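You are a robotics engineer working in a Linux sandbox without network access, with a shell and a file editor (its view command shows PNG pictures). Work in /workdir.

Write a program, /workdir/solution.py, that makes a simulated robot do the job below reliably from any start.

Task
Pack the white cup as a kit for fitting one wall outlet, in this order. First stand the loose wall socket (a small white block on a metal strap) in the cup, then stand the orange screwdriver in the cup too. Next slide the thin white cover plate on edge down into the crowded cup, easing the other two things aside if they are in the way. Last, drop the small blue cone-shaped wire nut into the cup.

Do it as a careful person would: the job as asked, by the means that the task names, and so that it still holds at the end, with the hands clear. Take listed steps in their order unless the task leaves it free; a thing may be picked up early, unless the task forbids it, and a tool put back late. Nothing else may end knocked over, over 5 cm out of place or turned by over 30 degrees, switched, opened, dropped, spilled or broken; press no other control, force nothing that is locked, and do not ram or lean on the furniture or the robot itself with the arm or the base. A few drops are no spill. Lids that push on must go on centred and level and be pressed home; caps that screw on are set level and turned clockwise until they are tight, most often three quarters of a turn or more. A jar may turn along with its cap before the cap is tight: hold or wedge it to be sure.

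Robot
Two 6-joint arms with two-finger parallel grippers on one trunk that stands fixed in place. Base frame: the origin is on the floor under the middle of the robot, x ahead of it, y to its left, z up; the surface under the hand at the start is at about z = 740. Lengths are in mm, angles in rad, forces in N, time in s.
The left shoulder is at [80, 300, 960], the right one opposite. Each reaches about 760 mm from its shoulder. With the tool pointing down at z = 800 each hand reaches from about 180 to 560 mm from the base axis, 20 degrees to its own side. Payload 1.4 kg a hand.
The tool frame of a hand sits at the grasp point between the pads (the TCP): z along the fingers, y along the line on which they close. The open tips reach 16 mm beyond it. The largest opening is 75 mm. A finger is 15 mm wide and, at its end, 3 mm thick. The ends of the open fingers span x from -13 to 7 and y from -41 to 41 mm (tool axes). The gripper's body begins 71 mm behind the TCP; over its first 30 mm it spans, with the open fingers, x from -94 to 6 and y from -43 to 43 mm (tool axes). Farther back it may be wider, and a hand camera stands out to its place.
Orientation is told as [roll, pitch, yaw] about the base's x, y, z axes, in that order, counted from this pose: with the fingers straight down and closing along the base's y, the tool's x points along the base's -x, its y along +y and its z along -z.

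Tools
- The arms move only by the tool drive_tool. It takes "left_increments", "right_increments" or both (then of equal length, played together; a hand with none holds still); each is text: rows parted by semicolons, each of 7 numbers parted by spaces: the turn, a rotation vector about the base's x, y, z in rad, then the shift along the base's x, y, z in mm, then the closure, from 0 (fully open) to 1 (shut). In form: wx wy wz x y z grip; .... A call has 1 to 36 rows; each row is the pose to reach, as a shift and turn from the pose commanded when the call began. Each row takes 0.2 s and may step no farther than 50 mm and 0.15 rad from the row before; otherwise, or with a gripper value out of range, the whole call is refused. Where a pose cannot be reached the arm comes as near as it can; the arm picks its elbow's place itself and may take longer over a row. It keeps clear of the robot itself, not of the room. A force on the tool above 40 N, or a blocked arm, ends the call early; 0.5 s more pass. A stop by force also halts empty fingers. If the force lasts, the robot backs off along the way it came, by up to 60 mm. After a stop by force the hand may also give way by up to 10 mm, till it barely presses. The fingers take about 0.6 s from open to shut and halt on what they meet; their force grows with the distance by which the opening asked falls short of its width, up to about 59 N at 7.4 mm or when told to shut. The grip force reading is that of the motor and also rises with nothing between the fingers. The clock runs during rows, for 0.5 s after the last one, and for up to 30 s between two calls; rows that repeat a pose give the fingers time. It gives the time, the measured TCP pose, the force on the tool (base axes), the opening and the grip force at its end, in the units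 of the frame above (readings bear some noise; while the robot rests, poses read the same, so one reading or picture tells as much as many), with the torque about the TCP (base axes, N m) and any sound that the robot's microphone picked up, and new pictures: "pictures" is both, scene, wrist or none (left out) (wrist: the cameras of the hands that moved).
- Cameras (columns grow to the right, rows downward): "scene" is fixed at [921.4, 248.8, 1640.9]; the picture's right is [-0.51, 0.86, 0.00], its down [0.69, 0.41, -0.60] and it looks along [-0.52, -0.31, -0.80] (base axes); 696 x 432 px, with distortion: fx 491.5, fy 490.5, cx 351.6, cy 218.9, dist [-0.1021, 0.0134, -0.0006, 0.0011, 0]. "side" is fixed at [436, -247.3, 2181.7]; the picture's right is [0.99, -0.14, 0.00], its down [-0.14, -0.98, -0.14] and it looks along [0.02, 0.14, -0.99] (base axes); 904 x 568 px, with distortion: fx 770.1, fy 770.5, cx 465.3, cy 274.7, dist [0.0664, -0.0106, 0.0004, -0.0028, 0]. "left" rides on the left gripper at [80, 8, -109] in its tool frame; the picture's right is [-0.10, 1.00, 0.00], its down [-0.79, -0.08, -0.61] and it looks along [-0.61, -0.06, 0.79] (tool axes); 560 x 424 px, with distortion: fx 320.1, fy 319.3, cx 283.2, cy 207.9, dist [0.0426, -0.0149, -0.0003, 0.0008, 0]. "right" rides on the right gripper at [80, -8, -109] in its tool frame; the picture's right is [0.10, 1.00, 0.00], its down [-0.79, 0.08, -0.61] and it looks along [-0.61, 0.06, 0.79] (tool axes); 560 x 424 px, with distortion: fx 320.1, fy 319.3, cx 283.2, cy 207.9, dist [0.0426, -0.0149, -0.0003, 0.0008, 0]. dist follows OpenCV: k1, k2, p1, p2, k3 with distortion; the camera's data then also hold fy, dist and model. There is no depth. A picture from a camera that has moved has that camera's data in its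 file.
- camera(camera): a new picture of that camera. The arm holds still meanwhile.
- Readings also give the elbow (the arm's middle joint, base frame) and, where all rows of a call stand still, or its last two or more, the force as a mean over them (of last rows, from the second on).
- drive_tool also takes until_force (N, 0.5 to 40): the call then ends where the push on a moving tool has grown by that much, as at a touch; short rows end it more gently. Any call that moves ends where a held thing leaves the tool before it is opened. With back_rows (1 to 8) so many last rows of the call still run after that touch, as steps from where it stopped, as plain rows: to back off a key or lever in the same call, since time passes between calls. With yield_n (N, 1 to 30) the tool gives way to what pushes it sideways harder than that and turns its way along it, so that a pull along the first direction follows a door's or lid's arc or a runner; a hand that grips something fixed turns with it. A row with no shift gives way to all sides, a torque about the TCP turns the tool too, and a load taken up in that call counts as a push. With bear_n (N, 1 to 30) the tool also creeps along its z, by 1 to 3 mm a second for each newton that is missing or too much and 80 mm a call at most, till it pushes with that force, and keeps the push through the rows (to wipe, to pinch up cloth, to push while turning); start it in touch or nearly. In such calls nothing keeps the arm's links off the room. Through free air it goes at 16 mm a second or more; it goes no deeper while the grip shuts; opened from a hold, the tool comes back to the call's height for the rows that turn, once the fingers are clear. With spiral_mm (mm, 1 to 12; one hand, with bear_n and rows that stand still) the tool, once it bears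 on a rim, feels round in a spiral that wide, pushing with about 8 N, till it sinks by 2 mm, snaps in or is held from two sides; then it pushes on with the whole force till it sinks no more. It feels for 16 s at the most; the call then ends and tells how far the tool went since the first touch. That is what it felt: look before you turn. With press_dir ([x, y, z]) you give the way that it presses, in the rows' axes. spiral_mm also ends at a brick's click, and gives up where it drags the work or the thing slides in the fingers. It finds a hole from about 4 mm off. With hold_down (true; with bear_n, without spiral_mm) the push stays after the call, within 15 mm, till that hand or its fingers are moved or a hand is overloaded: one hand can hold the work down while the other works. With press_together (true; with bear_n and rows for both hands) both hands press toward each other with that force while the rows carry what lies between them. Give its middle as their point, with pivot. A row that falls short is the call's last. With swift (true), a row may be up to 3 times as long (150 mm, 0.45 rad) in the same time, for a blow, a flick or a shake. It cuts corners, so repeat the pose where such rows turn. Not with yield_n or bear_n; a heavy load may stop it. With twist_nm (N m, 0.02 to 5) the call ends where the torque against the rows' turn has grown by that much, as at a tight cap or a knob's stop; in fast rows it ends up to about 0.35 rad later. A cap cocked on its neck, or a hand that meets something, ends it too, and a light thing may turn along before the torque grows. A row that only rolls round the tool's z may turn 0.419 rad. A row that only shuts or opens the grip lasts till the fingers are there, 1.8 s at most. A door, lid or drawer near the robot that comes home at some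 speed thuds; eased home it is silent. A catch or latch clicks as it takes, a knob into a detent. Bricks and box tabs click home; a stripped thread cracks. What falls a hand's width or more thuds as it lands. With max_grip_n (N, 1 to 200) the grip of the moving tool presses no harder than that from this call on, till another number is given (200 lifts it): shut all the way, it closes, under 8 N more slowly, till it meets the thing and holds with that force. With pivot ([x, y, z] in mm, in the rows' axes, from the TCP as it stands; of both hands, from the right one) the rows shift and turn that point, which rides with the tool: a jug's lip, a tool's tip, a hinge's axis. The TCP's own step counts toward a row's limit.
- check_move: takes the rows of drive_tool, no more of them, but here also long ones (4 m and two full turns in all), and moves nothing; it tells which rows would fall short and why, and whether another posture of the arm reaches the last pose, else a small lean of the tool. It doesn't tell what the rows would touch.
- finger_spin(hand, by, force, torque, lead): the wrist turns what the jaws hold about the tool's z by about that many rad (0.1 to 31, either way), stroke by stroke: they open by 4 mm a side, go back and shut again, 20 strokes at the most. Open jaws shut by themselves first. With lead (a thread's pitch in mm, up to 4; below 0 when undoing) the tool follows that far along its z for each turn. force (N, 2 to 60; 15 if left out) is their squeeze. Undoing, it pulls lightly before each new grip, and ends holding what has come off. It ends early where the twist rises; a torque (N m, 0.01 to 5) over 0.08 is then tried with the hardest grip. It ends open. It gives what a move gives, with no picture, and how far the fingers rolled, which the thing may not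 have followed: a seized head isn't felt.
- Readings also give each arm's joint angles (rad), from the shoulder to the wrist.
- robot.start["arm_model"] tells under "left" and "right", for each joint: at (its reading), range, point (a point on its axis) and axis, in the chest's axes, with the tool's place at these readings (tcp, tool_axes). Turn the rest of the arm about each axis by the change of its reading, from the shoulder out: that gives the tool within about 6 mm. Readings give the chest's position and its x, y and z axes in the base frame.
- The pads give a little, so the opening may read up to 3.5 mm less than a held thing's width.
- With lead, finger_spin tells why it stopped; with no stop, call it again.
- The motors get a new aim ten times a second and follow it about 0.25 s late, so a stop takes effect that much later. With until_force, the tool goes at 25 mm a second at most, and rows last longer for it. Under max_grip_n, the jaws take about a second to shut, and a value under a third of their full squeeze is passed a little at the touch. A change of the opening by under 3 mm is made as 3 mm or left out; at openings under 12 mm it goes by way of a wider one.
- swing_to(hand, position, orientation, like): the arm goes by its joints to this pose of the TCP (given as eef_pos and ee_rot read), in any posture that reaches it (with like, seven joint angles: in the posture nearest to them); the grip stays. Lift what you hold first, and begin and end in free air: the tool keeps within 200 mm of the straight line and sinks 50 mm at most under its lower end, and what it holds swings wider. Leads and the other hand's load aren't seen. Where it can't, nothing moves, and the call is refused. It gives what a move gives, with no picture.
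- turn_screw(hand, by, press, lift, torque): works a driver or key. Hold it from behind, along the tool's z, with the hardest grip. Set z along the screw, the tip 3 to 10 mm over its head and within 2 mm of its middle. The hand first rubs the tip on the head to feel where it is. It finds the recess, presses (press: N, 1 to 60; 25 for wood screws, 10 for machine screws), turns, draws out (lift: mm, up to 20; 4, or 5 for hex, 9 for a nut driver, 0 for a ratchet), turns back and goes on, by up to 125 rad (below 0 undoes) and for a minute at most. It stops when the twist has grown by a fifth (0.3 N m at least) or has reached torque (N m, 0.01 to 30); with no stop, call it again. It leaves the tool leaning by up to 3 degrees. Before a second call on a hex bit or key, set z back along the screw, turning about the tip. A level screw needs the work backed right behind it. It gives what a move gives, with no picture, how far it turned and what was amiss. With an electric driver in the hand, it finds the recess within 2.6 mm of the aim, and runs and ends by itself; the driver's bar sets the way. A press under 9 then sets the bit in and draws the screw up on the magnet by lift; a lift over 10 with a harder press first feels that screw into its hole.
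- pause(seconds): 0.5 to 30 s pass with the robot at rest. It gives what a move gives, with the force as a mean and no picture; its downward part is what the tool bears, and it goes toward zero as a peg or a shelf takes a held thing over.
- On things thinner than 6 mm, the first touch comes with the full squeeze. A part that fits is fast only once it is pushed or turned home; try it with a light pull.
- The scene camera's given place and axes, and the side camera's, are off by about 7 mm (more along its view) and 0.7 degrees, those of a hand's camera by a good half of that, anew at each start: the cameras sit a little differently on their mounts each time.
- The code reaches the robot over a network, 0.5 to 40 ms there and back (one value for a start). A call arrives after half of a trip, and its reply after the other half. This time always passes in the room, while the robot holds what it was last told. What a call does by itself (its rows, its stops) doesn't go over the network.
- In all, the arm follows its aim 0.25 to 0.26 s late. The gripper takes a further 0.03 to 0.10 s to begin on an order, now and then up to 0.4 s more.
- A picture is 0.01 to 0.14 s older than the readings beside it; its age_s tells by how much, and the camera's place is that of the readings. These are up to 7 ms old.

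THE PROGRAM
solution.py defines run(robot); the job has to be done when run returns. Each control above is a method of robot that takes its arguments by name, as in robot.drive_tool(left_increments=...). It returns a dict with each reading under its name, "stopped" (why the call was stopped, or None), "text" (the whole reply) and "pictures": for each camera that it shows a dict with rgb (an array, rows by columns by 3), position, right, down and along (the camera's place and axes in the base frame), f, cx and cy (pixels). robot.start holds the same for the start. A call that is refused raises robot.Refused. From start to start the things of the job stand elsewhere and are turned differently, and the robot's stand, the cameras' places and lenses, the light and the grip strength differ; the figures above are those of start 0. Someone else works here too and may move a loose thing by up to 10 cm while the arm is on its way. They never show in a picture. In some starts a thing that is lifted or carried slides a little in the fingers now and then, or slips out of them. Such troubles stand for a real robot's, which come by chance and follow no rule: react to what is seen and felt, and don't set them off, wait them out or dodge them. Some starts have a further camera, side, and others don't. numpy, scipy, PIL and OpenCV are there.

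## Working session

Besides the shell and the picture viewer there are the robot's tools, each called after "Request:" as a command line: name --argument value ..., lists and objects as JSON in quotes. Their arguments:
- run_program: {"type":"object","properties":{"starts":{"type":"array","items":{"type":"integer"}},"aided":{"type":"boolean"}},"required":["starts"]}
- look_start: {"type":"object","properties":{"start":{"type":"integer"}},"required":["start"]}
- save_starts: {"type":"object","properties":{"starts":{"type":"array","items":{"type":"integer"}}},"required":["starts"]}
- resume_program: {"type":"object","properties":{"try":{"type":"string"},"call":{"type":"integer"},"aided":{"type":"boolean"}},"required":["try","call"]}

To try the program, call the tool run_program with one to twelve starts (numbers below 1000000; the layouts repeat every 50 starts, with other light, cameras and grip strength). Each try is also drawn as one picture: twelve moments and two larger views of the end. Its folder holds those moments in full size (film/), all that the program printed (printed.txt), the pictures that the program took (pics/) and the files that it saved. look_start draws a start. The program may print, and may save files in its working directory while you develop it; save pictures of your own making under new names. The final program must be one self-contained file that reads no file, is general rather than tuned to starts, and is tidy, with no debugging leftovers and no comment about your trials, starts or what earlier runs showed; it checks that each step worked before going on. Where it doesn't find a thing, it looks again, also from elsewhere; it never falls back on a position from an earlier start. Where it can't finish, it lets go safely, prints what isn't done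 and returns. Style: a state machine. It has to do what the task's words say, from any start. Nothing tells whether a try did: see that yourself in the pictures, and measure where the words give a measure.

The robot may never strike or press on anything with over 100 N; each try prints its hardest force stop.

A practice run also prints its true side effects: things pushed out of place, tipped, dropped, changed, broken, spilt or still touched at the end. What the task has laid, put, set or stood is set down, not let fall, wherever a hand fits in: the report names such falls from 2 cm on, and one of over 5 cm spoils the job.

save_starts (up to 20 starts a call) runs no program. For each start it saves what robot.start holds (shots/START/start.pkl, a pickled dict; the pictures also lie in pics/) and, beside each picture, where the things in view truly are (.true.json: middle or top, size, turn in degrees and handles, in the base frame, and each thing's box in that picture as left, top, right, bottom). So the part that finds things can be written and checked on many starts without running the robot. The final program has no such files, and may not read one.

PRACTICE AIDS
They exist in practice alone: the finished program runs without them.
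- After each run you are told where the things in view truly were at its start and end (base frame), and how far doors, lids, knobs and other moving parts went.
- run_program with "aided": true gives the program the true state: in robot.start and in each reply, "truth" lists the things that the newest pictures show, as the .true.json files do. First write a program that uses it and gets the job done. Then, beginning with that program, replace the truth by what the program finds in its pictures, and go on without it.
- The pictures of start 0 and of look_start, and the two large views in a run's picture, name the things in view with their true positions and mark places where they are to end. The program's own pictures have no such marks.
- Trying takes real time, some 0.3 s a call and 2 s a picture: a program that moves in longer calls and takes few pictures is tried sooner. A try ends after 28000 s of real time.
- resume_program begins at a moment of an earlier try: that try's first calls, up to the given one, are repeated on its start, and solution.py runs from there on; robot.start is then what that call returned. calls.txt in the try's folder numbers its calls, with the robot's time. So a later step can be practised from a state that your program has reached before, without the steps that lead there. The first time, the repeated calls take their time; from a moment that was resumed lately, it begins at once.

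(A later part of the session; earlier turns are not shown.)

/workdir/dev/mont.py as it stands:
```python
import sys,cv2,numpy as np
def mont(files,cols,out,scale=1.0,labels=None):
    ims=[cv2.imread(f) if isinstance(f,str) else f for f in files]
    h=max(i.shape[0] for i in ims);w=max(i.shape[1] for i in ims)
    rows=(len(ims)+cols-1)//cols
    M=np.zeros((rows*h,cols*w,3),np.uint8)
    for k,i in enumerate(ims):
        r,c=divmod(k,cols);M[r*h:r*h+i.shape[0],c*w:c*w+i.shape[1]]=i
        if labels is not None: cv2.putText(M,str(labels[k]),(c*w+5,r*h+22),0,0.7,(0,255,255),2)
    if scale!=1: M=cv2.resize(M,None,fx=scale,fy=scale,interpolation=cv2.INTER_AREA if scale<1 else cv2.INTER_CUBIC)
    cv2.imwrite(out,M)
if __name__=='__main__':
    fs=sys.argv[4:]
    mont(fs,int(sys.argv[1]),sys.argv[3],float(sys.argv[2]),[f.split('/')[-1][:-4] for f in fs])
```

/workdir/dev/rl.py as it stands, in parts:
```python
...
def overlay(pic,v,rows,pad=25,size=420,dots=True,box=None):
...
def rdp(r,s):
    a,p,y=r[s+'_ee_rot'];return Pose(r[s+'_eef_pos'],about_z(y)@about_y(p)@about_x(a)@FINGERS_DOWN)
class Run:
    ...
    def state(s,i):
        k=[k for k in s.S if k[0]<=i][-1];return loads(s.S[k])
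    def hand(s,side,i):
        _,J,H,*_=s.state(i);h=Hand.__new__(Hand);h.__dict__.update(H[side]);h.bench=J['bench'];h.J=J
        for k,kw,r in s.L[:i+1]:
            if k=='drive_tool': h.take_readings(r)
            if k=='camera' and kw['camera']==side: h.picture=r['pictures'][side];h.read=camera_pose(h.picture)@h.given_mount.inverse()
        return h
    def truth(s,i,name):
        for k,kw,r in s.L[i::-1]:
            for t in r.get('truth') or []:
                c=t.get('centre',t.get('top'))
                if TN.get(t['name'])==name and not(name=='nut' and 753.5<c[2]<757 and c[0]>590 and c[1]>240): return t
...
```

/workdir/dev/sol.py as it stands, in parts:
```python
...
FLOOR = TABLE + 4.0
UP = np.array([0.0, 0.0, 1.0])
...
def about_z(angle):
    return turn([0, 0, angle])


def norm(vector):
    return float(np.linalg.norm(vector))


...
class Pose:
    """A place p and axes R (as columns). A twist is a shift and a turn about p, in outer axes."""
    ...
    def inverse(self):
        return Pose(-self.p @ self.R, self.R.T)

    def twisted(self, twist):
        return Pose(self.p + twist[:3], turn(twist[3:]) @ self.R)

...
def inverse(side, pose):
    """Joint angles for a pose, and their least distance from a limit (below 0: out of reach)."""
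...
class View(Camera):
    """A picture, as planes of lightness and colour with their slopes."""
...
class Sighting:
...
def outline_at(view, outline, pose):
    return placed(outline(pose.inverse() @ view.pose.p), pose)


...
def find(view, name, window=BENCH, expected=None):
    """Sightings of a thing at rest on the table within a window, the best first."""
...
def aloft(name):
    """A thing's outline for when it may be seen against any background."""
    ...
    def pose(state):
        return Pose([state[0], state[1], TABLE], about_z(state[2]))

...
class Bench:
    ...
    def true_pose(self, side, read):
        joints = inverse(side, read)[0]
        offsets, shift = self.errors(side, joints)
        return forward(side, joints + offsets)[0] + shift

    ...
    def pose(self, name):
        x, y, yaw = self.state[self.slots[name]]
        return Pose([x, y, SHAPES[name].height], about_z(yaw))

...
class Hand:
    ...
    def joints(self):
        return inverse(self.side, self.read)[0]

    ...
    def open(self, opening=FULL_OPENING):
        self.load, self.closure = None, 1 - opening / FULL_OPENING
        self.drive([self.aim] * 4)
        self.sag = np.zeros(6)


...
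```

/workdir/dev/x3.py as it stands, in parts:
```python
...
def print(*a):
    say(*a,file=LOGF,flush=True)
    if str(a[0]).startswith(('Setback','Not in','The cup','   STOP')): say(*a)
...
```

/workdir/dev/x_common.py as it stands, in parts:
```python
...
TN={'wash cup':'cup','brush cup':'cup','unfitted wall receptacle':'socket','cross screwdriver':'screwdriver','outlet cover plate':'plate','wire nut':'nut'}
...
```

View /workdir/runs/015_start22/film.png

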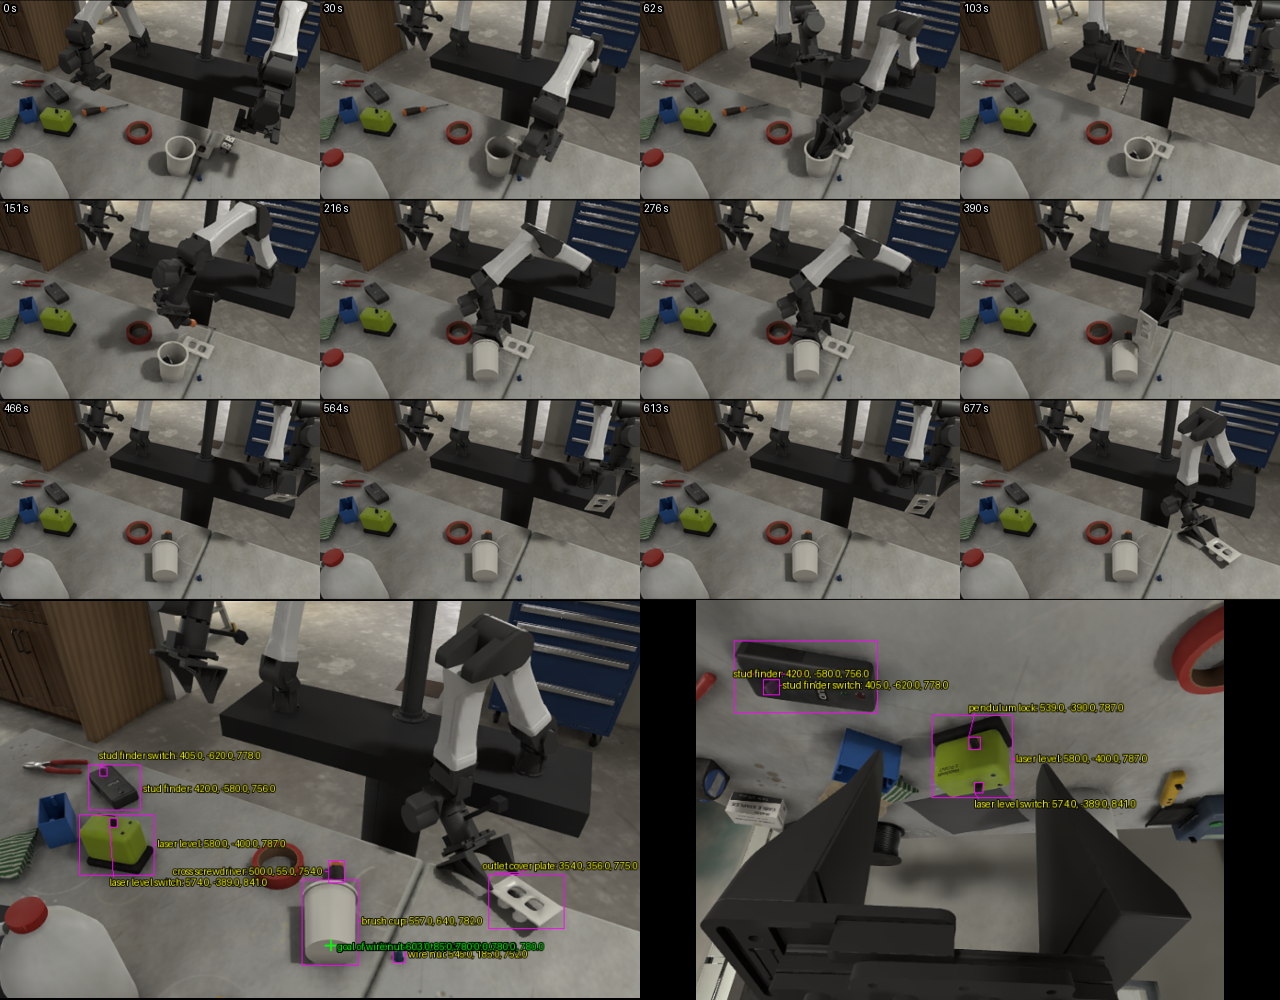

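```bash
cd /workdir; for r in 0; do cut -c1-230 runs/015_start$r/trace.txt | head -60 | grep -v "see socket"; done
```

```text
  0     0s begin socket
  0     0s survey socket
  4     7s find_cup socket
      #6 see cup 0.68/0.87  pre [-14.8 -13.  -10.5] err [ 1.6 -1.3]
      #8 MISS cup 130 ['0.20', '0.20']
  8    19s locate socket
 11    26s choose socket
      #11 choose 1.00 ('left', array([0., 0., 7.]), 90) [533.1 250.  752.3]
 11    26s approach socket
      #13 see nut 0.75/1.00  pre [-15.7   2.    0. ] err [1.1 4. ]
 13    31s grasp socket
      #21 at grasp off [ 2.3 -0.6  1.2] z -1.2 [-8.3, 1.3, 1.3]
      #22 gripped 32.4 34.8
      #24 load 0.54/0.67 still 0.46 [ 0.1  0.1 -0.4] [-0.5  1.6 -0.1] est c [-1.7  0.1  5. ] slant 91.3 TRUE c [ 1.1 -1.9  4.8] tilt 0 est 2
 24    43s shift socket
      #26 load 0.62/0.67 still 0.55 [-1.9 -0.7  2.6] [ 0.3 -1.7  0.2] est c [-3.7 -0.6  7.5] slant 89.5 TRUE c [-0.5 -3.8  4.8] tilt 1 est 2
      #32 shifted off [ 0.7  0.5 -0.8] z 0.8 [6.3, -1.3, -1.5]
 34    56s choose socket
      #34 choose 1.37 ('left', array([-48.,   0.,  13.]), 74) None
 34    56s approach socket
 36    58s grasp socket
      #42 at grasp off [ 0.4 -0.2  1. ] z -0.9 [-2.6, 1.9, 2.0]
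      #43 gripped 17.3 27.8
      #45 load 0.55/0.63 still 0.55 [ 0.8 -0.1 -1. ] [-0.4 -2.  -0.5] est c [43.4 -0.1 23.1] slant 72.0 TRUE c [44.8 -3.2 23.5] tilt 1 est 3
 45    68s carry socket
 49    78s align socket
      #51 MISS cup 130 ['0.19', '0.18']
Setback: the cup is not where it was
 51    82s recover socket
 52    84s find_cup socket
      #55 see cup 0.64/0.75  pre [-1.1  4.5  0.5] err [8.8 3.8]
      #57 MISS cup 130 ['0.28', '0.16']
 57    96s carry socket
 60   107s align socket
      #62 MISS cup 130 ['0.24', '0.21']
Setback: the cup is not where it was
 62   110s recover socket
 63   112s find_cup socket
      #66 see cup 0.65/0.85  pre [-2.5  0.7  1.1] err [8.2 3.5]
      #68 MISS cup 130 ['0.32', '0.21']
 68   124s carry socket
 71   135s align socket
      #73 MISS cup 130 ['0.23', '0.21']
Setback: the cup is not where it was
 73   138s recover socket
 74   140s find_cup socket
      #77 see cup 0.66/0.82  pre [-1.6  1.3  1.2] err [8.5 3.8]
      #79 MISS cup 130 ['0.31', '0.28']
 79   152s carry socket
 82   163s align socket
      #84 MISS cup 130 ['0.20', '0.18']
Setback: the cup is not where it was
 84   166s recover socket
 85   168s find_cup socket
      #88 see cup 0.65/0.79  pre [-1.3  0.6  0.3] err [8.2 3.9]
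```

```bash
cd /workdir; for r in 4 5; do echo == $r; grep -E "watch|hover|  #[0-9]+ h[-0-9]|down|inspect cup|Setback|see cup|MISS cup" runs/015_start$r/trace.txt | cut -c7-250 | head -52; done
```

```text
== 4
#6 see cup 0.62/0.91  pre [ 1.5  6.8 -3. ] err [-0.2 -2.6]
#8 see cup 0.61/0.95  pre [-0.1  3.7  4.9] err [ 1.  -1.9]
#26 see cup 0.62/0.87  pre [ 1.4 -0.8  1. ] err [ 1.8 -0.7]
#26 watch 0.56/0.88 [-6.7  0.1 -7.7] [0.6 8.1 1.5] mid [  2.3   0.5 170.3] lean 8.1 cup err [ 2.  -0.1] yaw -66.0 | soc [ -0.3   0.9 171. ] tilt 83 z [862.0, 968.0]
#30 hover foot [  2.2   1.1 124.3] mid [  9.4   0.9 176.3] cup err [ 2.  -0.1] yaw -66.0 | soc [  7.3   0.4 176. ] tilt 91 z [868.0, 973.0]
#31 h18 foot [-0.6 -2.4  8.1] mid [10.  -2.2 59.6] cup err [ 2.  -0.1] yaw -66.0 | soc [ 7.9 -1.5 59. ] tilt 87 z [750.0, 856.0]
#32 h-3 foot [17.5  1.8  4.2] mid [26.3  1.5 56. ] cup err [-13.2  -2.1] yaw -66.0 | soc [ 9.2 -2.2 56. ] tilt 89 z [748.0, 852.0]
#32 down foot [17.5  1.8  4.2] mid [26.3  1.5 56. ] cup err [-13.2  -2.1] yaw -66.0 | soc [ 9.2 -2.2 56. ] tilt 89 z [748.0, 852.0]
#36 see cup 0.74/1.00  pre [13.  -3.3  0.6] err [ 1.6 -1.9]
#39 see cup 0.62/0.93  pre [ 0.2 -0.1 -0.3] err [ 2.4 -2.2]
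#39 inspect cup err [ 3.  -1.3] yaw -66.0 | soc [ 4.1  0.3 36. ] tilt 50 z [732.0, 828.0]
#70 see cup 0.69/0.96  pre [-1.1  0.5  0.2] err [-0.1  1.1]
#70 watch 0.73/0.64 [ 1.  -0.9 -1.5] [-0.2 -1.3 -0. ] mid [ -6.3   7.3 226.3] lean -1.5 cup err [-0.4  1.1] yaw -66.0 | scr [ -2.9   8.5 223. ] tilt 85 z [864.0, 1070.0] tip [  6.9   8.  121.5]
#71 hover foot [ -7.9   9.6 124.3] mid [ -8.3   9.9 226.3] cup err [-0.4  1.1] yaw -66.0 | scr [ -5.4   9.8 223. ] tilt 86 z [864.0, 1070.0] tip [  2.   10.4 121.3]
#77 h-3 foot [51.4 23.7 38.7] mid [ 46.2  14.8 140.2] cup err [-38.   -9.6] yaw -71.0 | scr [  5.    3.8 139. ] tilt 90 z [780.0, 986.0] tip [ 6.7 15.8 37.7]
k: the screwdriver did not reach the floor of the cup
#82 see cup 0.77/0.94  pre [23.9  3.2  0.1] err [-1.6  0.7]
#84 see cup 0.73/1.00  pre [0.3 0.4 0.5] err [-1.4  1.4]
#84 watch 0.74/0.49 [-1.9  6.9  7.3] [ 3.2  5.  -0.9] mid [-171.9  -39.7  131.2] lean 47.9 cup err [-1.8  0.8] yaw -63.0 | scr [-173.1  -40.8  127. ] tilt 156 z [816.0, 926.0] tip [-254.9    3.8   85.5]
#91 see cup 0.72/0.96  pre [22.7 -8.4 -0.8] err [-8.8  2.1]
#91 watch 0.71/0.63 [-5.2 -2.9  2.2] [ 0.8  0.6 -0.1] mid [-28.5  11.  228.9] lean 0.6 cup err [-9.  -0.8] yaw -66.0 | scr [-27.9   7.4 225. ] tilt 87 z [866.0, 1072.0] tip [-22.1   7.5 123.2]
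#93 hover foot [ -7.7   9.3 124.4] mid [ -7.5   9.4 226.4] cup err [-9.  -0.8] yaw -66.0 | scr [ -7.    8.2 221. ] tilt 86 z [862.0, 1068.0] tip [  0.3   8.8 119.3]
#99 h-3 foot [47.7 22.5 38.9] mid [ 42.9  13.8 140.4] cup err [-38.4 -10.8] yaw -68.0 | scr [  6.3   0.  138. ] tilt 91 z [779.0, 986.0] tip [ 6.8  9.6 36.5]
k: the screwdriver did not reach the floor of the cup
#104 see cup 0.78/0.94  pre [19.8  5.5  0.7] err [-1.1  0.4]
#106 see cup 0.74/1.00  pre [-0.1  0.6 -0.6] err [-1.2  0.7]
#106 watch 0.78/0.49 [-1.3  5.5  4.1] [ 2.9  5.5 -1.5] mid [-167.3  -38.5  139.9] lean 48.9 cup err [-1.3  0.3] yaw -60.0 | scr [-168.3  -42.3  135. ] tilt 161 z [832.0, 926.0] tip [-254.9    1.8  103.9]
#113 see cup 0.66/0.95  pre [25.9 -9.8 -1.1] err [-1.4  0.4]
#113 watch 0.66/0.63 [4.9 2.5 1.6] [ 0.7 -2.5  0.1] mid [-31.4  14.1 227.9] lean -2.3 cup err [-1.5 -0.1] yaw -60.0 | scr [-33.6   5.5 224. ] tilt 85 z [865.0, 1072.0] tip [-24.4   1.  122.5]
k: the cup is not where it was
#117 see cup 0.61/0.76  pre [4.2 3.5 1.2] err [2.5 3.9]
#119 see cup 0.58/1.00  pre [-3.6 -3.  -1.5] err [0.6 2.7]
#119 watch 0.88/0.47 [ 3.7 -2.8  4.3] [ 0.1 -0.9  0.4] mid [-150.6   19.2  152.8] lean 38.1 cup err [-0.3  2.8] yaw -60.0 | scr [-152.2   15.9  148. ] tilt 136 z [809.0, 975.0] tip [-216.   -21.    77.5]
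#124 see cup 0.63/0.97  pre [-1.2 -1.4 -0.9] err [-0.5  1.7]
#124 watch 0.75/0.63 [ 1.1  3.2 -3.5] [ 0.3 -1.  -0.1] mid [ -5.8  14.8 221.5] lean -1.0 cup err [-1.   1.5] yaw -60.0 | scr [ -7.    8.2 217. ] tilt 86 z [858.0, 1065.0] tip [  0.4   3.2 115.4]
#129 hover foot [ -9.6   7.8 122. ] mid [ -9.1   8.1 224. ] cup err [-1.   1.5] yaw -60.0 | scr [-10.1   1.8 220. ] tilt 88 z [861.0, 1067.0] tip [ -6.1  -4.5 118.3]
#135 h-3 foot [16.8 27.9  5.7] mid [ 24.5  19.  107.1] cup err [-38.3   2.5] yaw -74.0 | scr [-14.3  14.2 102. ] tilt 92 z [742.0, 949.0] tip [-17.2  17.    0.1]
#135 down foot [16.8 27.9  5.7] mid [ 24.5  19.  107.1] cup err [-38.3   2.5] yaw -74.0 | scr [-14.3  14.2 102. ] tilt 92 z [742.0, 949.0] tip [-17.2  17.    0.1]
#139 see cup 0.57/1.00  pre [ 33.8 -15.1  -0.1] err [-2.7  0. ]
#142 see cup 0.53/0.94  pre [2.5 0.9 1.4] err [-0.3  0.7]
#142 inspect cup err [-0.5  0.6] yaw -74.0 | soc [ 4.4 -0.6 36. ] tilt 50 z [732.0, 828.0] | scr [-12.1  13.8 101. ] tilt 94 z [742.0, 948.0] tip [-17.9  19.6  -0.7]
#163 see cup 0.53/0.88  pre [-0.8 -1.7  0.9] err [-1.1  0.1]
#163 watch 0.36/0.86 [ 2.3 -4.5 -3.8] [ 1.  -4.7  3.9] mid [ -6.1  -5.4 177.2] lean -4.8 cup err [-1.1 -0.2] yaw -74.0 | pla [ -5.7  -1.9 180. ] tilt 93 z [866.0, 981.0]
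#165 hover foot [ -7.4  -0.4 124.4] mid [ -7.4  -0.4 181.4] cup err [-1.1 -0.2] yaw -74.0 | pla [ -4.7  -1.6 180. ] tilt 93 z [867.0, 981.0]
#166 h75 foot [-8.2  1.2 75.4] mid [ -8.2   1.3 132.4] cup err [-1.1 -0.2] yaw -74.0 | pla [ -5.1  -0.7 131. ] tilt 93 z [817.0, 932.0]
#167 h48 foot [-2.5  0.3 50.8] mid [ -2.9   0.1 107.8] cup err [-14.1   0.6] yaw -70.0 | pla [-13.9   0.6 106. ] tilt 93 z [793.0, 907.0]
#168 h25 foot [13.   0.7 46.3] mid [ 10.3   0.3 103.2] cup err [-31.5  -1. ] yaw -74.0 | pla [-17.7  -0.7 102. ] tilt 95 z [789.0, 903.0]
k: something was in the way of the plate
#174 see cup 0.72/1.00  pre [ 26.7 -10.    0.7] err [-4.4  1.8]
#176 see cup 0.61/1.00  pre [ 2.  -0.5 -1.4] err [-3.4  1.2]
#176 watch 0.51/0.84 [-0.1 -0.9 -6.9] [-3.2 -5.  -1.1] mid [-199.3  -65.2  127.7] lean 29.7 cup err [-3.6  0.1] yaw -71.0 | pla [-198.9  -64.3  130. ] tilt 55 z [826.0, 923.0]
#181 see cup 0.59/0.92  pre [ 2.3  0.3 -1.7] err [-1.8  1. ]
== 5
#6 see cup 0.73/0.96  pre [  5.9 -20.5   7.5] err [2.4 0.7]
#8 see cup 0.71/0.97  pre [ -3.8  -5.6 -15.3] err [2.6 1.7]
#59 see cup 0.58/0.88  pre [-0.4 -0.1 -0.1] err [2.5 0.7]
#59 watch 0.65/0.88 [ 0.6 -0.6 -2.3] [0.  0.8 2.7] mid [ 10.1   0.2 173.1] lean 0.9 cup err [2.  1.6] yaw -165.0 | soc [  7.5  -2.2 174. ] tilt 89 z [865.0, 970.0]
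#61 hover foot [  2.5   0.  124.1] mid [  9.7   0.1 176.1] cup err [2.  1.6] yaw -165.0 | soc [  6.6  -2.6 176. ] tilt 90 z [868.0, 972.0]
#62 h18 foot [ 7.2  1.4 19. ] mid [15.1  1.4 70.9] cup err [2.  1.6] yaw -165.0 | soc [12.9 -2.  72. ] tilt 89 z [763.0, 868.0]
#63 h-3 foot [13.9 -0.8 -0.2] mid [23.3 -0.9 51.5] cup err [2.  1.6] yaw -165.0 | soc [20.1 -1.  52. ] tilt 88 z [744.0, 849.0]
#63 down foot [13.9 -0.8 -0.2] mid [23.3 -0.9 51.5] cup err [2.  1.6] yaw -165.0 | soc [20.1 -1.  52. ] tilt 88 z [744.0, 849.0]
#67 see cup 0.68/1.00  pre [ 0.8  0.2 -0.2] err [3.5 1.1]
#70 see cup 0.68/0.93  pre [-1.1  0.2  0.7] err [3.3 0.6]
#70 inspect cup err [2.8 1.9] yaw -166.0 | soc [21.8 -2.4 52. ] tilt 86 z [743.0, 848.0]
#106 see cup 0.69/0.94  pre [ 6.6 -5.6 -0.1] err [1.8 1.3]
#106 watch 0.80/0.63 [-4.3 -2.9 -1.3] [ 1.  -0.2  0. ] mid [-20.8   8.9 222.5] lean 0.3 cup err [1.1 1.9] yaw -167.0 | scr [-17.    8.9 218. ] tilt 89 z [859.0, 1065.0] tip [-13.2   4.6 116.2]
#111 hover foot [ -9.1  10.1 121.3] mid [ -8.9   9.8 223.3] cup err [1.1 1.9] yaw -167.0 | scr [ -6.1  11.5 218. ] tilt 88 z [859.0, 1065.0] tip [ -2.3   7.2 116.2]
#115 h-3 foot [16.1 27.6  4.2] mid [ 24.1  19.  105.5] cup err [-1.6  0.7] yaw -167.0 | scr [ 24.3  19.4 101. ] tilt 93 z [742.0, 949.0] tip [20.5 23.6 -0.8]
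#115 down foot [16.1 27.6  4.2] mid [ 24.1  19.  105.5] cup err [-1.6  0.7] yaw -167.0 | scr [ 24.3  19.4 101. ] tilt 93 z [742.0, 949.0] tip [20.5 23.6 -0.8]
#119 see cup 0.60/1.00  pre [ 2.8 -1.3  0. ] err [2.7 0.7]
#122 see cup 0.59/0.94  pre [-0.2  1.1  0.4] err [2.9 1. ]
#122 inspect cup err [2.3 2.1] yaw -167.0 | soc [21.3 -3.8 52. ] tilt 86 z [743.0, 848.0] | scr [ 26.  18. 101.] tilt 94 z [742.0, 949.0] tip [21.5 23.8 -0.7]
#144 see cup 0.63/0.88  pre [-2.7 -0.1  0.3] err [1.4 1.9]
#144 watch 0.40/0.86 [ 1.9 -4.1 -5. ] [-0.6  1.2  1.3] mid [ -3.6  -4.8 177. ] lean 1.1 cup err [0.5 2.3] yaw -167.0 | pla [ -6.4  -2.8 179. ] tilt 89 z [866.0, 980.0]
#148 hover foot [ -8.2  -0.8 123.3] mid [ -8.   -0.9 180.3] cup err [0.5 2.3] yaw -167.0 | pla [ -9.   -1.8 177. ] tilt 89 z [864.0, 978.0]
#149 h75 foot [-8.2  0.4 75.2] mid [ -8.    0.3 132.2] cup err [0.5 2.3] yaw -167.0 | pla [ -9.   -1.8 130. ] tilt 89 z [817.0, 931.0]
#150 h48 foot [-5.1  0.8 48. ] mid [ -4.9   0.9 105. ] cup err [0.5 2.3] yaw -167.0 | pla [ -4.6  -2.  102. ] tilt 89 z [789.0, 903.0]
#151 h25 foot [-0.9 -1.7 27.5] mid [-0.2 -1.6 84.5] cup err [0.5 2.3] yaw -167.0 | pla [-0.5 -1.3 82. ] tilt 89 z [768.0, 883.0]
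#152 h4 foot [0.8 1.3 7.5] mid [ 3.4  1.2 64.4] cup err [0.5 2.3] yaw -167.0 | pla [ 3.6 -0.6 62. ] tilt 87 z [749.0, 863.0]
#152 down foot [0.8 1.3 7.5] mid [ 3.4  1.2 64.4] cup err [0.5 2.3] yaw -167.0 | pla [ 3.6 -0.6 62. ] tilt 87 z [749.0, 863.0]
#156 see cup 0.65/1.00  pre [-1.7 -1.3  0.8] err [2.1 1.7]
#159 see cup 0.62/0.94  pre [-0.4 -0.8  0.6] err [2.5 0.9]
#159 inspect cup err [1.9 1.8] yaw -168.0 | soc [17.9 -8.5 52. ] tilt 89 z [743.0, 850.0] | scr [27.2  7.6 93. ] tilt 101 z [734.0, 940.0] tip [ 1.  35.7 -1.5] | pla [-12.7  -3.4  57. ] tilt 96 z [744.0, 858.0]
#174 see cup 0.50/0.90  pre [-1.1 -0.8  0.5] err [2.4 0.8]
#179 hover foot [-27.7   0.7 139.4] mid [-27.7   0.7 139.4] cup err [1.8 1.7] yaw -168.0 | nut [-26.5  -1.8 139. ] tilt 27 z [868.0, 899.0]
#184 down foot [-21.    1.9 123. ] mid [-21.    1.9 123. ] cup err [1.8 1.7] yaw -168.0 | nut [-18.4  -0.4 126. ] tilt 30 z [854.0, 885.0]
#188 see cup 0.63/1.00  pre [-1.1 -0.8  0.2] err [2.1 1.7]
#191 see cup 0.63/0.94  pre [-0.3  0.2  0.9] err [2.6 1.5]
#191 inspect cup err [1.8 2.5] yaw -168.0 | soc [17.5 -7.6 52. ] tilt 89 z [743.0, 850.0] | scr [26.8  8.5 93. ] tilt 101 z [734.0, 940.0] tip [ 0.6 36.7 -1.5] | pla [-7.2 -1.  57. ] tilt 90 z [744.0, 858.0] | nut [-18.8   0.5  12. ] tilt 0 z [
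```

```bash
cd /workdir; cat > /tmp/a.py <<'EOF'
exec(open('/workdir/dev/rl.py').read())
ims=[];lab=[]
for run,i in (('015_start0',8),('015_start0',51),('015_start22',72),('015_start5',144),('015_start4',26),('015_start22',97)):
    R=Run(run);h=R.hand('right',i);v=View(h.picture,h.pose@h.mount)
    rows=outline_at(v,cup_outline,h.bench.pose('cup'))
    ims.append(overlay(h.picture,v,rows,box=(0,0,560,424),size=560));lab.append('%s %d'%(run,i))
    print(run,i,(h.pose@h.mount).p,h.bench.pose('cup').p,h.joints.round(2))
mont(ims,3,'/workdir/dev/m1.png',0.8,lab)
EOF
python3 /tmp/a.py
```

```text
015_start0 8 [ 385.3 -165.5  945.4] [686.6  -2.3 850. ] [ 0.4  0.4  1.7  0.3  1.6 -0.1]
015_start0 51 [ 391.6 -164.9  945.1] [692.4  -0.4 850. ] [ 0.4  0.4  1.7  0.3  1.6 -0.1]
015_start22 72 [ 263.   -60.8 1001. ] [566.1  91.9 850. ] [0.9 0.2 1.8 0.4 1.4 0.2]
015_start5 144 [ 334.6 -120.3 1001.7] [593.9  67.3 850. ] [ 0.6  0.3  1.6  0.5  1.6 -0. ]
015_start4 26 [ 205.6  -39.1 1003.1] [450.9 170.  850. ] [1.  0.1 1.8 0.5 1.4 0.3]
015_start22 97 [ 303.6  -99.1 1001.6] [563.8  91.  850. ] [0.8 0.2 1.8 0.4 1.5 0. ]
```

View /workdir/dev/m1.png

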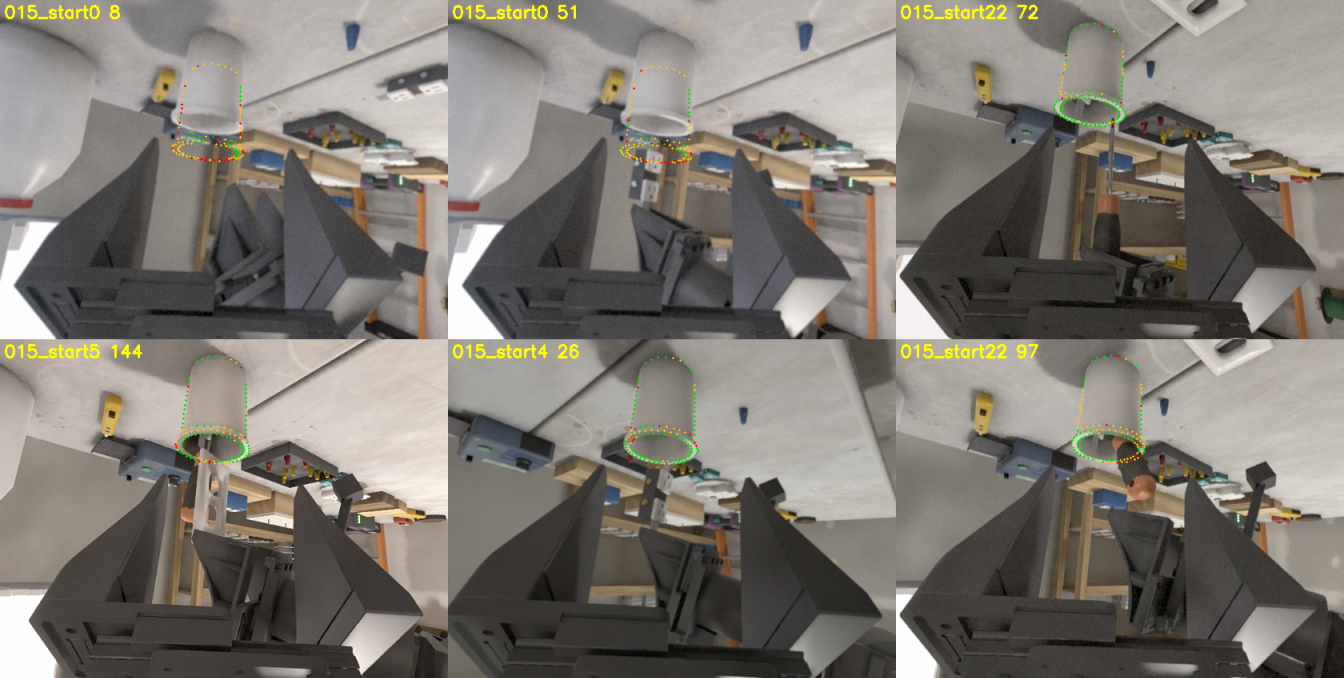

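```bash
cd /workdir; cat > /tmp/a.py <<'EOF'
exec(open('/workdir/dev/rl.py').read())
R=Run('015_start22')
for i in range(67,73):
    k,kw,r=R.L[i]
    if k=='drive_tool':
        s='left' if 'left_increments' in kw else 'right';t=kw[s+'_increments'].split(';')
        print(i,s,len(t),np.array(t[-1].split(),float)[3:6],r[s+'_eef_pos'],r[s+'_ft_force'],r['text'][:0])
h=R.hand('left',67);aim=h.aim
for i in (68,69,70):
    k,kw,r=R.L[i]
    if 'left_increments' in kw:
        rows=np.array([x.split() for x in kw['left_increments'].split(';')],float)
        for t in rows:
            p=h.bench.true_pose('left',aim.twisted(np.r_[t[3:6],t[:3]]))@h.load.pose@[102,0,0];c=Pose([*h.bench.pose('cup').p[:2],FLOOR],about_z(h.J['facing'])).inverse()
            print((c@p).round(),end=' ')
        aim=aim.twisted(np.r_[t[3:6],t[:3]]);print('\n   reached',c@(h.bench.true_pose('left',rdp(r,'left'))@h.load.pose@[102,0,0]))
ims=[]
for run,i in (('015_start22',72),('015_start22',83),('015_start4',70),('015_start4',91),('015_start5',106)):
    R=Run(run);h=R.hand('right',i);v=View(h.picture,h.pose@h.mount)
    cup=[s for s in find(v,'cup',np.array([h.bench.pose('cup').p[:2]-130,h.bench.pose('cup').p[:2]+130]),h.bench.pose('cup'))][0]
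    print(run,i,'cup axis',np.degrees(cup.pose.R[:2,2]),'z',cup.pose.p[2],'sd',np.degrees(np.sqrt(np.diag(cup.covariance)[3:5])))
    t=R.truth(i,'screwdriver');c=np.array(t['centre'],float);d=c-np.array(t['handles'][0]);d/=norm(d);print('   true dir',np.degrees(d[:2]),t)
    tc=np.array(R.truth(i,'cup')['top'],float);off=cup.pose.p-[tc[0],tc[1],850]
    y=np.cross(UP,d);y/=norm(y);P=Pose(c+off,np.c_[d,y,np.cross(d,y)])
    ims.append(overlay(h.picture,v,np.vstack([outline_at(v,aloft('screwdriver'),P),outline_at(v,cup_outline,cup.pose)]),size=600))
mont(ims,5,'/workdir/dev/m1.png',1,list(range(5)))
EOF
python3 /tmp/a.py
```

```text
68 left 17 [162.  143.6 -13.1] [497.3, 136.2, 1014.5] [-3.5, 0.7, 0.0] 
69 left 7 [ 50.  -25.6  -6.5] [548.8, 114.0, 1011.2] [-6.2, 2.5, 0.4] 
70 left 1 [ 1.6 -0.8 21.2] [553.1, 112.8, 1021.2] [1.1, 0.1, 0.7] 
71 right 23 [ 68.5 396.2 -33. ] [362.4, 27.5, 980.7] [-0.9, -1.7, -1.6] 
[ -38. -116.  185.] [ -37. -103.  177.] [-37. -89. 170.] [-38. -77. 164.] [-40. -66. 158.] [-41. -55. 153.] [-43. -46. 148.] [-44. -37. 143.] [-46. -29. 140.] [-46. -22. 136.] [-47. -16. 134.] [-47. -10. 131.] [-46.  -4. 130.] [-44.   1. 129.] [-42.   6. 129.] [-39.  11. 129.] [-39.  11. 129.] 
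   reached [-50.9   8.8 118.3]
[-44.   8. 116.] [-38.   8. 117.] [-31.   8. 118.] [-25.   8. 118.] [-19.   8. 119.] [-13.   9. 120.] [ -7.   9. 121.] 
   reached [-14.9  10.1 113.8]
[  3.   8. 142.] 
   reached [ -7.2   9.8 123.7]
015_start22 72 cup axis [0.5 0.1] z 850.5296944468603 sd [0.2 0.2]
   true dir [ 3.1 -2. ] {'name': 'cross screwdriver', 'centre': [536.0, 114.0, 964.0], 'size': [204.0, 34.0, 31.0], 'yaw': -42.0, 'tilt': 86, 'foot_top_z': [860.0, 1067.0], 'handles': [[533.0, 116.0, 1020.0]]}
015_start22 83 cup axis [0.4 0.2] z 849.3877890781224 sd [0.2 0.2]
   true dir [ 2. -2.] {'name': 'cross screwdriver', 'centre': [557.0, 94.0, 964.0], 'size': [204.0, 34.0, 31.0], 'yaw': -54.0, 'tilt': 87, 'foot_top_z': [861.0, 1067.0], 'handles': [[555.0, 96.0, 1020.0]]}
015_start4 70 cup axis [0.3 0. ] z 850.2668732205287 sd [0.2 0.2]
   true dir [ 5.1 -2. ] {'name': 'cross screwdriver', 'centre': [463.0, 177.0, 967.0], 'size': [204.0, 34.0, 31.0], 'yaw': -15.0, 'tilt': 85, 'foot_top_z': [864.0, 1070.0], 'handles': [[458.0, 179.0, 1023.0]]}
015_start4 91 cup axis [0.4 0.1] z 849.1825948703013 sd [0.2 0.2]
   true dir [ 3.1 -1. ] {'name': 'cross screwdriver', 'centre': [485.0, 180.0, 969.0], 'size': [204.0, 34.0, 31.0], 'yaw': -8.0, 'tilt': 87, 'foot_top_z': [866.0, 1072.0], 'handles': [[482.0, 181.0, 1025.0]]}
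015_start5 106 cup axis [0.5 0.1] z 850.140650340873 sd [0.2 0.2]
   true dir [ 1.  -3.1] {'name': 'cross screwdriver', 'centre': [576.0, 81.0, 962.0], 'size': [204.0, 34.0, 31.0], 'yaw': -79.0, 'tilt': 89, 'foot_top_z': [859.0, 1065.0], 'handles': [[575.0, 84.0, 1018.0]]}
```

View /workdir/dev/m1.png

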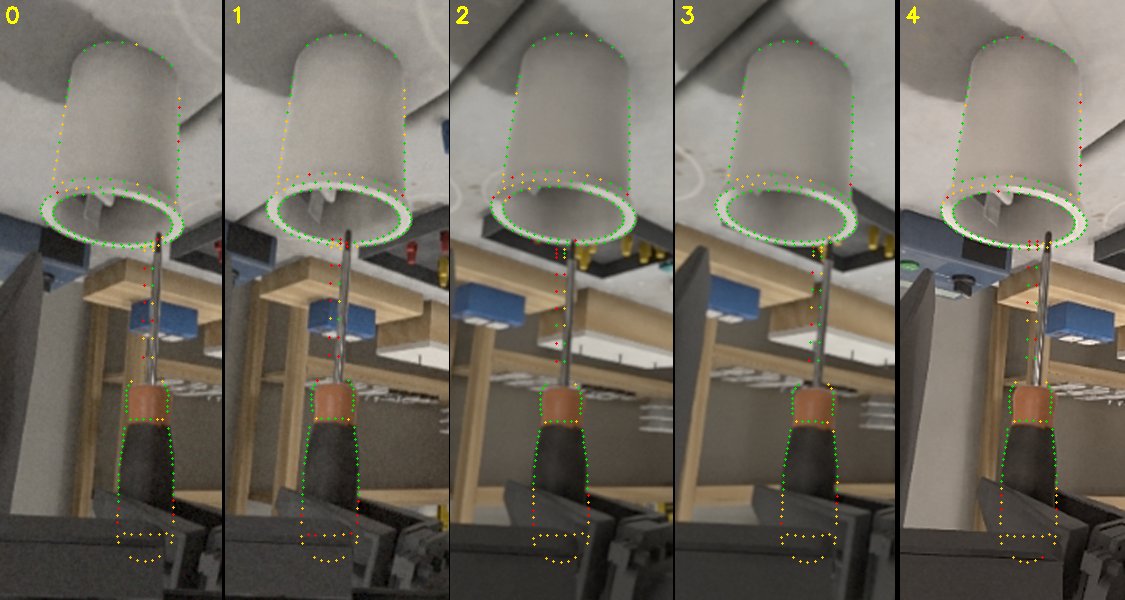

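```bash
cd /workdir; cat > /tmp/a.py <<'EOF'
exec(open('/workdir/dev/rl.py').read())
for run,rng in (('015_start22',list(range(91,108))),('015_start5',list(range(113,121))+list(range(143,158))),('015_start4',range(30,37))):
    R=Run(run);f=R.state(rng[0])[1]['facing'];print(run)
    for i in rng:
        k,kw,r=R.L[i];T={TN.get(t['name']):t for t in r.get('truth') or []}
        c=R.truth(i,'cup');C=Pose([*c['top'][:2],FLOOR],about_z(f)).inverse();o='%d %.1fs %s cup %s %s'%(i,r['clock'] if 'clock' in r else 0,k[:3]+('L' if 'left_increments' in kw else ''),c['top'],c.get('tilt'))
        if k=='drive_tool' and 'left_increments' in kw: o+=' op %.0f'%r['left_opening']
        for n in('socket','screwdriver'):
            if n in T and norm((C@T[n]['centre'])[:2])<80: o+=' | %s %s t%s'%(n[:3],(C@T[n]['centre']).round(),T[n].get('tilt'))+(' h%s'%(C@T[n]['handles'][0]).round() if T[n].get('handles') and n!='socket' else '')
        print(o)
EOF
python3 /tmp/a.py
```

```text
015_start22
91 178.3s driL cup [562.0, 93.0, 744.0] None op 31 | soc [20. -2. 51.] t85 | scr [ -9.   6. 121.] t87 h[-13.   7. 177.]
92 179.0s driL cup [562.0, 93.0, 744.0] None op 31 | soc [20. -2. 51.] t85 | scr [ -9.   6. 121.] t87 h[-13.   7. 177.]
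93 182.3s driL cup [564.0, 93.0, 745.0] None op 31 | soc [22. -4. 52.] t83 | scr [ 20.  14. 103.] t92 h[ 21.  10. 159.]
94 183.1s driL cup [564.0, 93.0, 745.0] None op 31 | soc [22. -4. 52.] t83 | scr [ 20.  14. 103.] t92 h[ 22.  10. 159.]
95 184.6s driL cup [564.0, 93.0, 744.0] None op 75 | soc [21. -3. 51.] t85 | scr [  6.  27. 102.] t85 h[  1.  32. 158.]
96 187.1s driL cup [564.0, 94.0, 744.0] None op 75 | soc [21. -7. 52.] t87 | scr [-16.  -1.  90.] t92 h[-42.  -8. 139.]
97 0.0s cam cup [564.0, 94.0, 744.0] None | soc [21. -7. 52.] t87 | scr [-16.  -1.  90.] t92 h[-42.  -8. 139.]
98 192.0s dri cup [564.0, 94.0, 744.0] None | soc [21. -7. 52.] t87 | scr [-16.  -1.  90.] t92 h[-42.  -8. 139.]
99 196.6s driL cup [564.0, 94.0, 744.0] None op 75 | soc [21. -7. 52.] t87 | scr [-16.  -1.  90.] t92 h[-42.  -8. 139.]
100 0.0s cam cup [564.0, 94.0, 744.0] None | soc [21. -7. 52.] t87 | scr [-16.  -1.  90.] t92 h[-42.  -8. 139.]
101 199.3s driL cup [562.0, 96.0, 746.0] None op 75 | soc [17. -8. 55.] t90 | scr [-22.   3.  91.] t87 h[-52.   0. 139.]
102 0.0s cam cup [562.0, 96.0, 746.0] None | soc [17. -8. 55.] t90 | scr [-22.   3.  91.] t87 h[-52.   0. 139.]
103 204.9s driL cup [600.0, 87.0, 780.0] None op 75 | soc [-30. -43.  15.] t14
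104 0.0s cam cup [600.0, 87.0, 780.0] None | soc [-30. -43.  15.] t14
105 206.8s driL cup [600.0, 87.0, 780.0] None op 75 | soc [-30. -43.  15.] t14
106 0.0s cam cup [600.0, 87.0, 780.0] None | soc [-30. -43.  15.] t14
107 208.0s driL cup [600.0, 87.0, 780.0] None op 75 | soc [-30. -43.  15.] t14
015_start5
113 187.8s driL cup [588.0, 66.0, 744.0] None op 31 | soc [22. -2. 52.] t86 | scr [ -8.  15. 117.] t89 h[ -9.  18. 173.]
114 188.5s driL cup [588.0, 66.0, 744.0] None op 31 | soc [22. -2. 52.] t86 | scr [ -6.  15. 119.] t88 h[ -8.  17. 175.]
115 191.9s driL cup [591.0, 66.0, 744.0] None op 31 | soc [21. -4. 52.] t86 | scr [ 24.  19. 101.] t93 h[ 26.  17. 158.]
116 192.7s driL cup [591.0, 66.0, 744.0] None op 31 | soc [21. -4. 52.] t86 | scr [ 26.  19. 103.] t93 h[ 28.  17. 159.]
117 194.2s driL cup [591.0, 66.0, 744.0] None op 74 | soc [21. -4. 52.] t86 | scr [ 26.  18. 101.] t94 h[ 28.  15. 158.]
118 196.6s driL cup [591.0, 66.0, 744.0] None op 74 | soc [21. -4. 52.] t86 | scr [ 26.  18. 101.] t94 h[ 28.  15. 158.]
119 0.0s cam cup [591.0, 66.0, 744.0] None | soc [21. -4. 52.] t86 | scr [ 26.  18. 101.] t94 h[ 28.  15. 158.]
120 201.5s dri cup [591.0, 66.0, 744.0] None | soc [21. -4. 52.] t86 | scr [ 26.  18. 101.] t94 h[ 28.  15. 158.]
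143 241.3s dri cup [591.0, 66.0, 744.0] None | soc [21. -4. 52.] t86 | scr [ 26.  18. 101.] t94 h[ 28.  15. 158.]
144 0.0s cam cup [591.0, 66.0, 744.0] None | soc [21. -4. 52.] t86 | scr [ 26.  18. 101.] t94 h[ 28.  15. 158.]
145 242.3s driL cup [591.0, 66.0, 744.0] None op 69 | soc [21. -4. 52.] t86 | scr [ 26.  18. 101.] t94 h[ 28.  15. 158.]
146 243.0s driL cup [591.0, 66.0, 744.0] None op 69 | soc [21. -4. 52.] t86 | scr [ 26.  18. 101.] t94 h[ 28.  15. 158.]
147 243.7s driL cup [591.0, 66.0, 744.0] None op 69 | soc [21. -4. 52.] t86 | scr [ 26.  18. 101.] t94 h[ 28.  15. 158.]
148 244.4s driL cup [591.0, 66.0, 744.0] None op 69 | soc [21. -4. 52.] t86 | scr [ 26.  18. 101.] t94 h[ 28.  15. 158.]
149 246.8s driL cup [591.0, 66.0, 744.0] None op 69 | soc [21. -4. 52.] t86 | scr [ 26.  18. 101.] t94 h[ 28.  15. 158.]
150 248.3s driL cup [591.0, 66.0, 744.0] None op 69 | soc [21. -4. 52.] t86 | scr [ 26.  18. 101.] t94 h[ 29.  15. 158.]
151 249.6s driL cup [591.0, 66.0, 744.0] None op 69 | soc [21. -4. 52.] t86 | scr [ 26.  17. 101.] t94 h[ 29.  15. 158.]
152 250.9s driL cup [591.0, 66.0, 744.0] None op 69 | soc [21. -4. 52.] t86 | scr [ 26.  17. 101.] t94 h[ 29.  15. 157.]
153 251.7s driL cup [591.0, 66.0, 744.0] None op 69 | soc [21. -4. 52.] t86 | scr [ 26.  17. 101.] t94 h[ 29.  15. 157.]
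154 253.0s driL cup [591.0, 65.0, 744.0] None op 75 | soc [18. -8. 52.] t88 | scr [26.  9. 93.] t101 h[ 41.  -7. 145.]
155 255.3s driL cup [590.0, 66.0, 744.0] None op 75 | soc [18. -9. 52.] t89 | scr [27.  8. 93.] t101 h[ 42.  -8. 145.]
156 0.0s cam cup [590.0, 66.0, 744.0] None | soc [18. -9. 52.] t89 | scr [27.  8. 93.] t101 h[ 42.  -8. 145.]
157 259.9s dri cup [590.0, 66.0, 744.0] None | soc [18. -9. 52.] t89 | scr [27.  8. 93.] t101 h[ 42.  -8. 145.]
015_start4
30 65.0s driL cup [450.0, 170.0, 744.0] None op 17 | soc [  7.   0. 176.] t91
31 68.0s driL cup [450.0, 170.0, 744.0] None op 17 | soc [ 8. -2. 59.] t87
32 69.7s driL cup [465.0, 167.0, 744.0] None op 17 | soc [ 9. -2. 56.] t89
33 70.4s driL cup [465.0, 167.0, 744.0] None op 17 | soc [ 9. -2. 56.] t89
34 71.9s driL cup [463.0, 168.0, 744.0] None op 30 | soc [ 4.  0. 36.] t50
35 74.5s driL cup [463.0, 168.0, 744.0] None op 30 | soc [ 4.  0. 36.] t50
36 0.0s cam cup [463.0, 168.0, 744.0] None | soc [ 4.  0. 36.] t50
```

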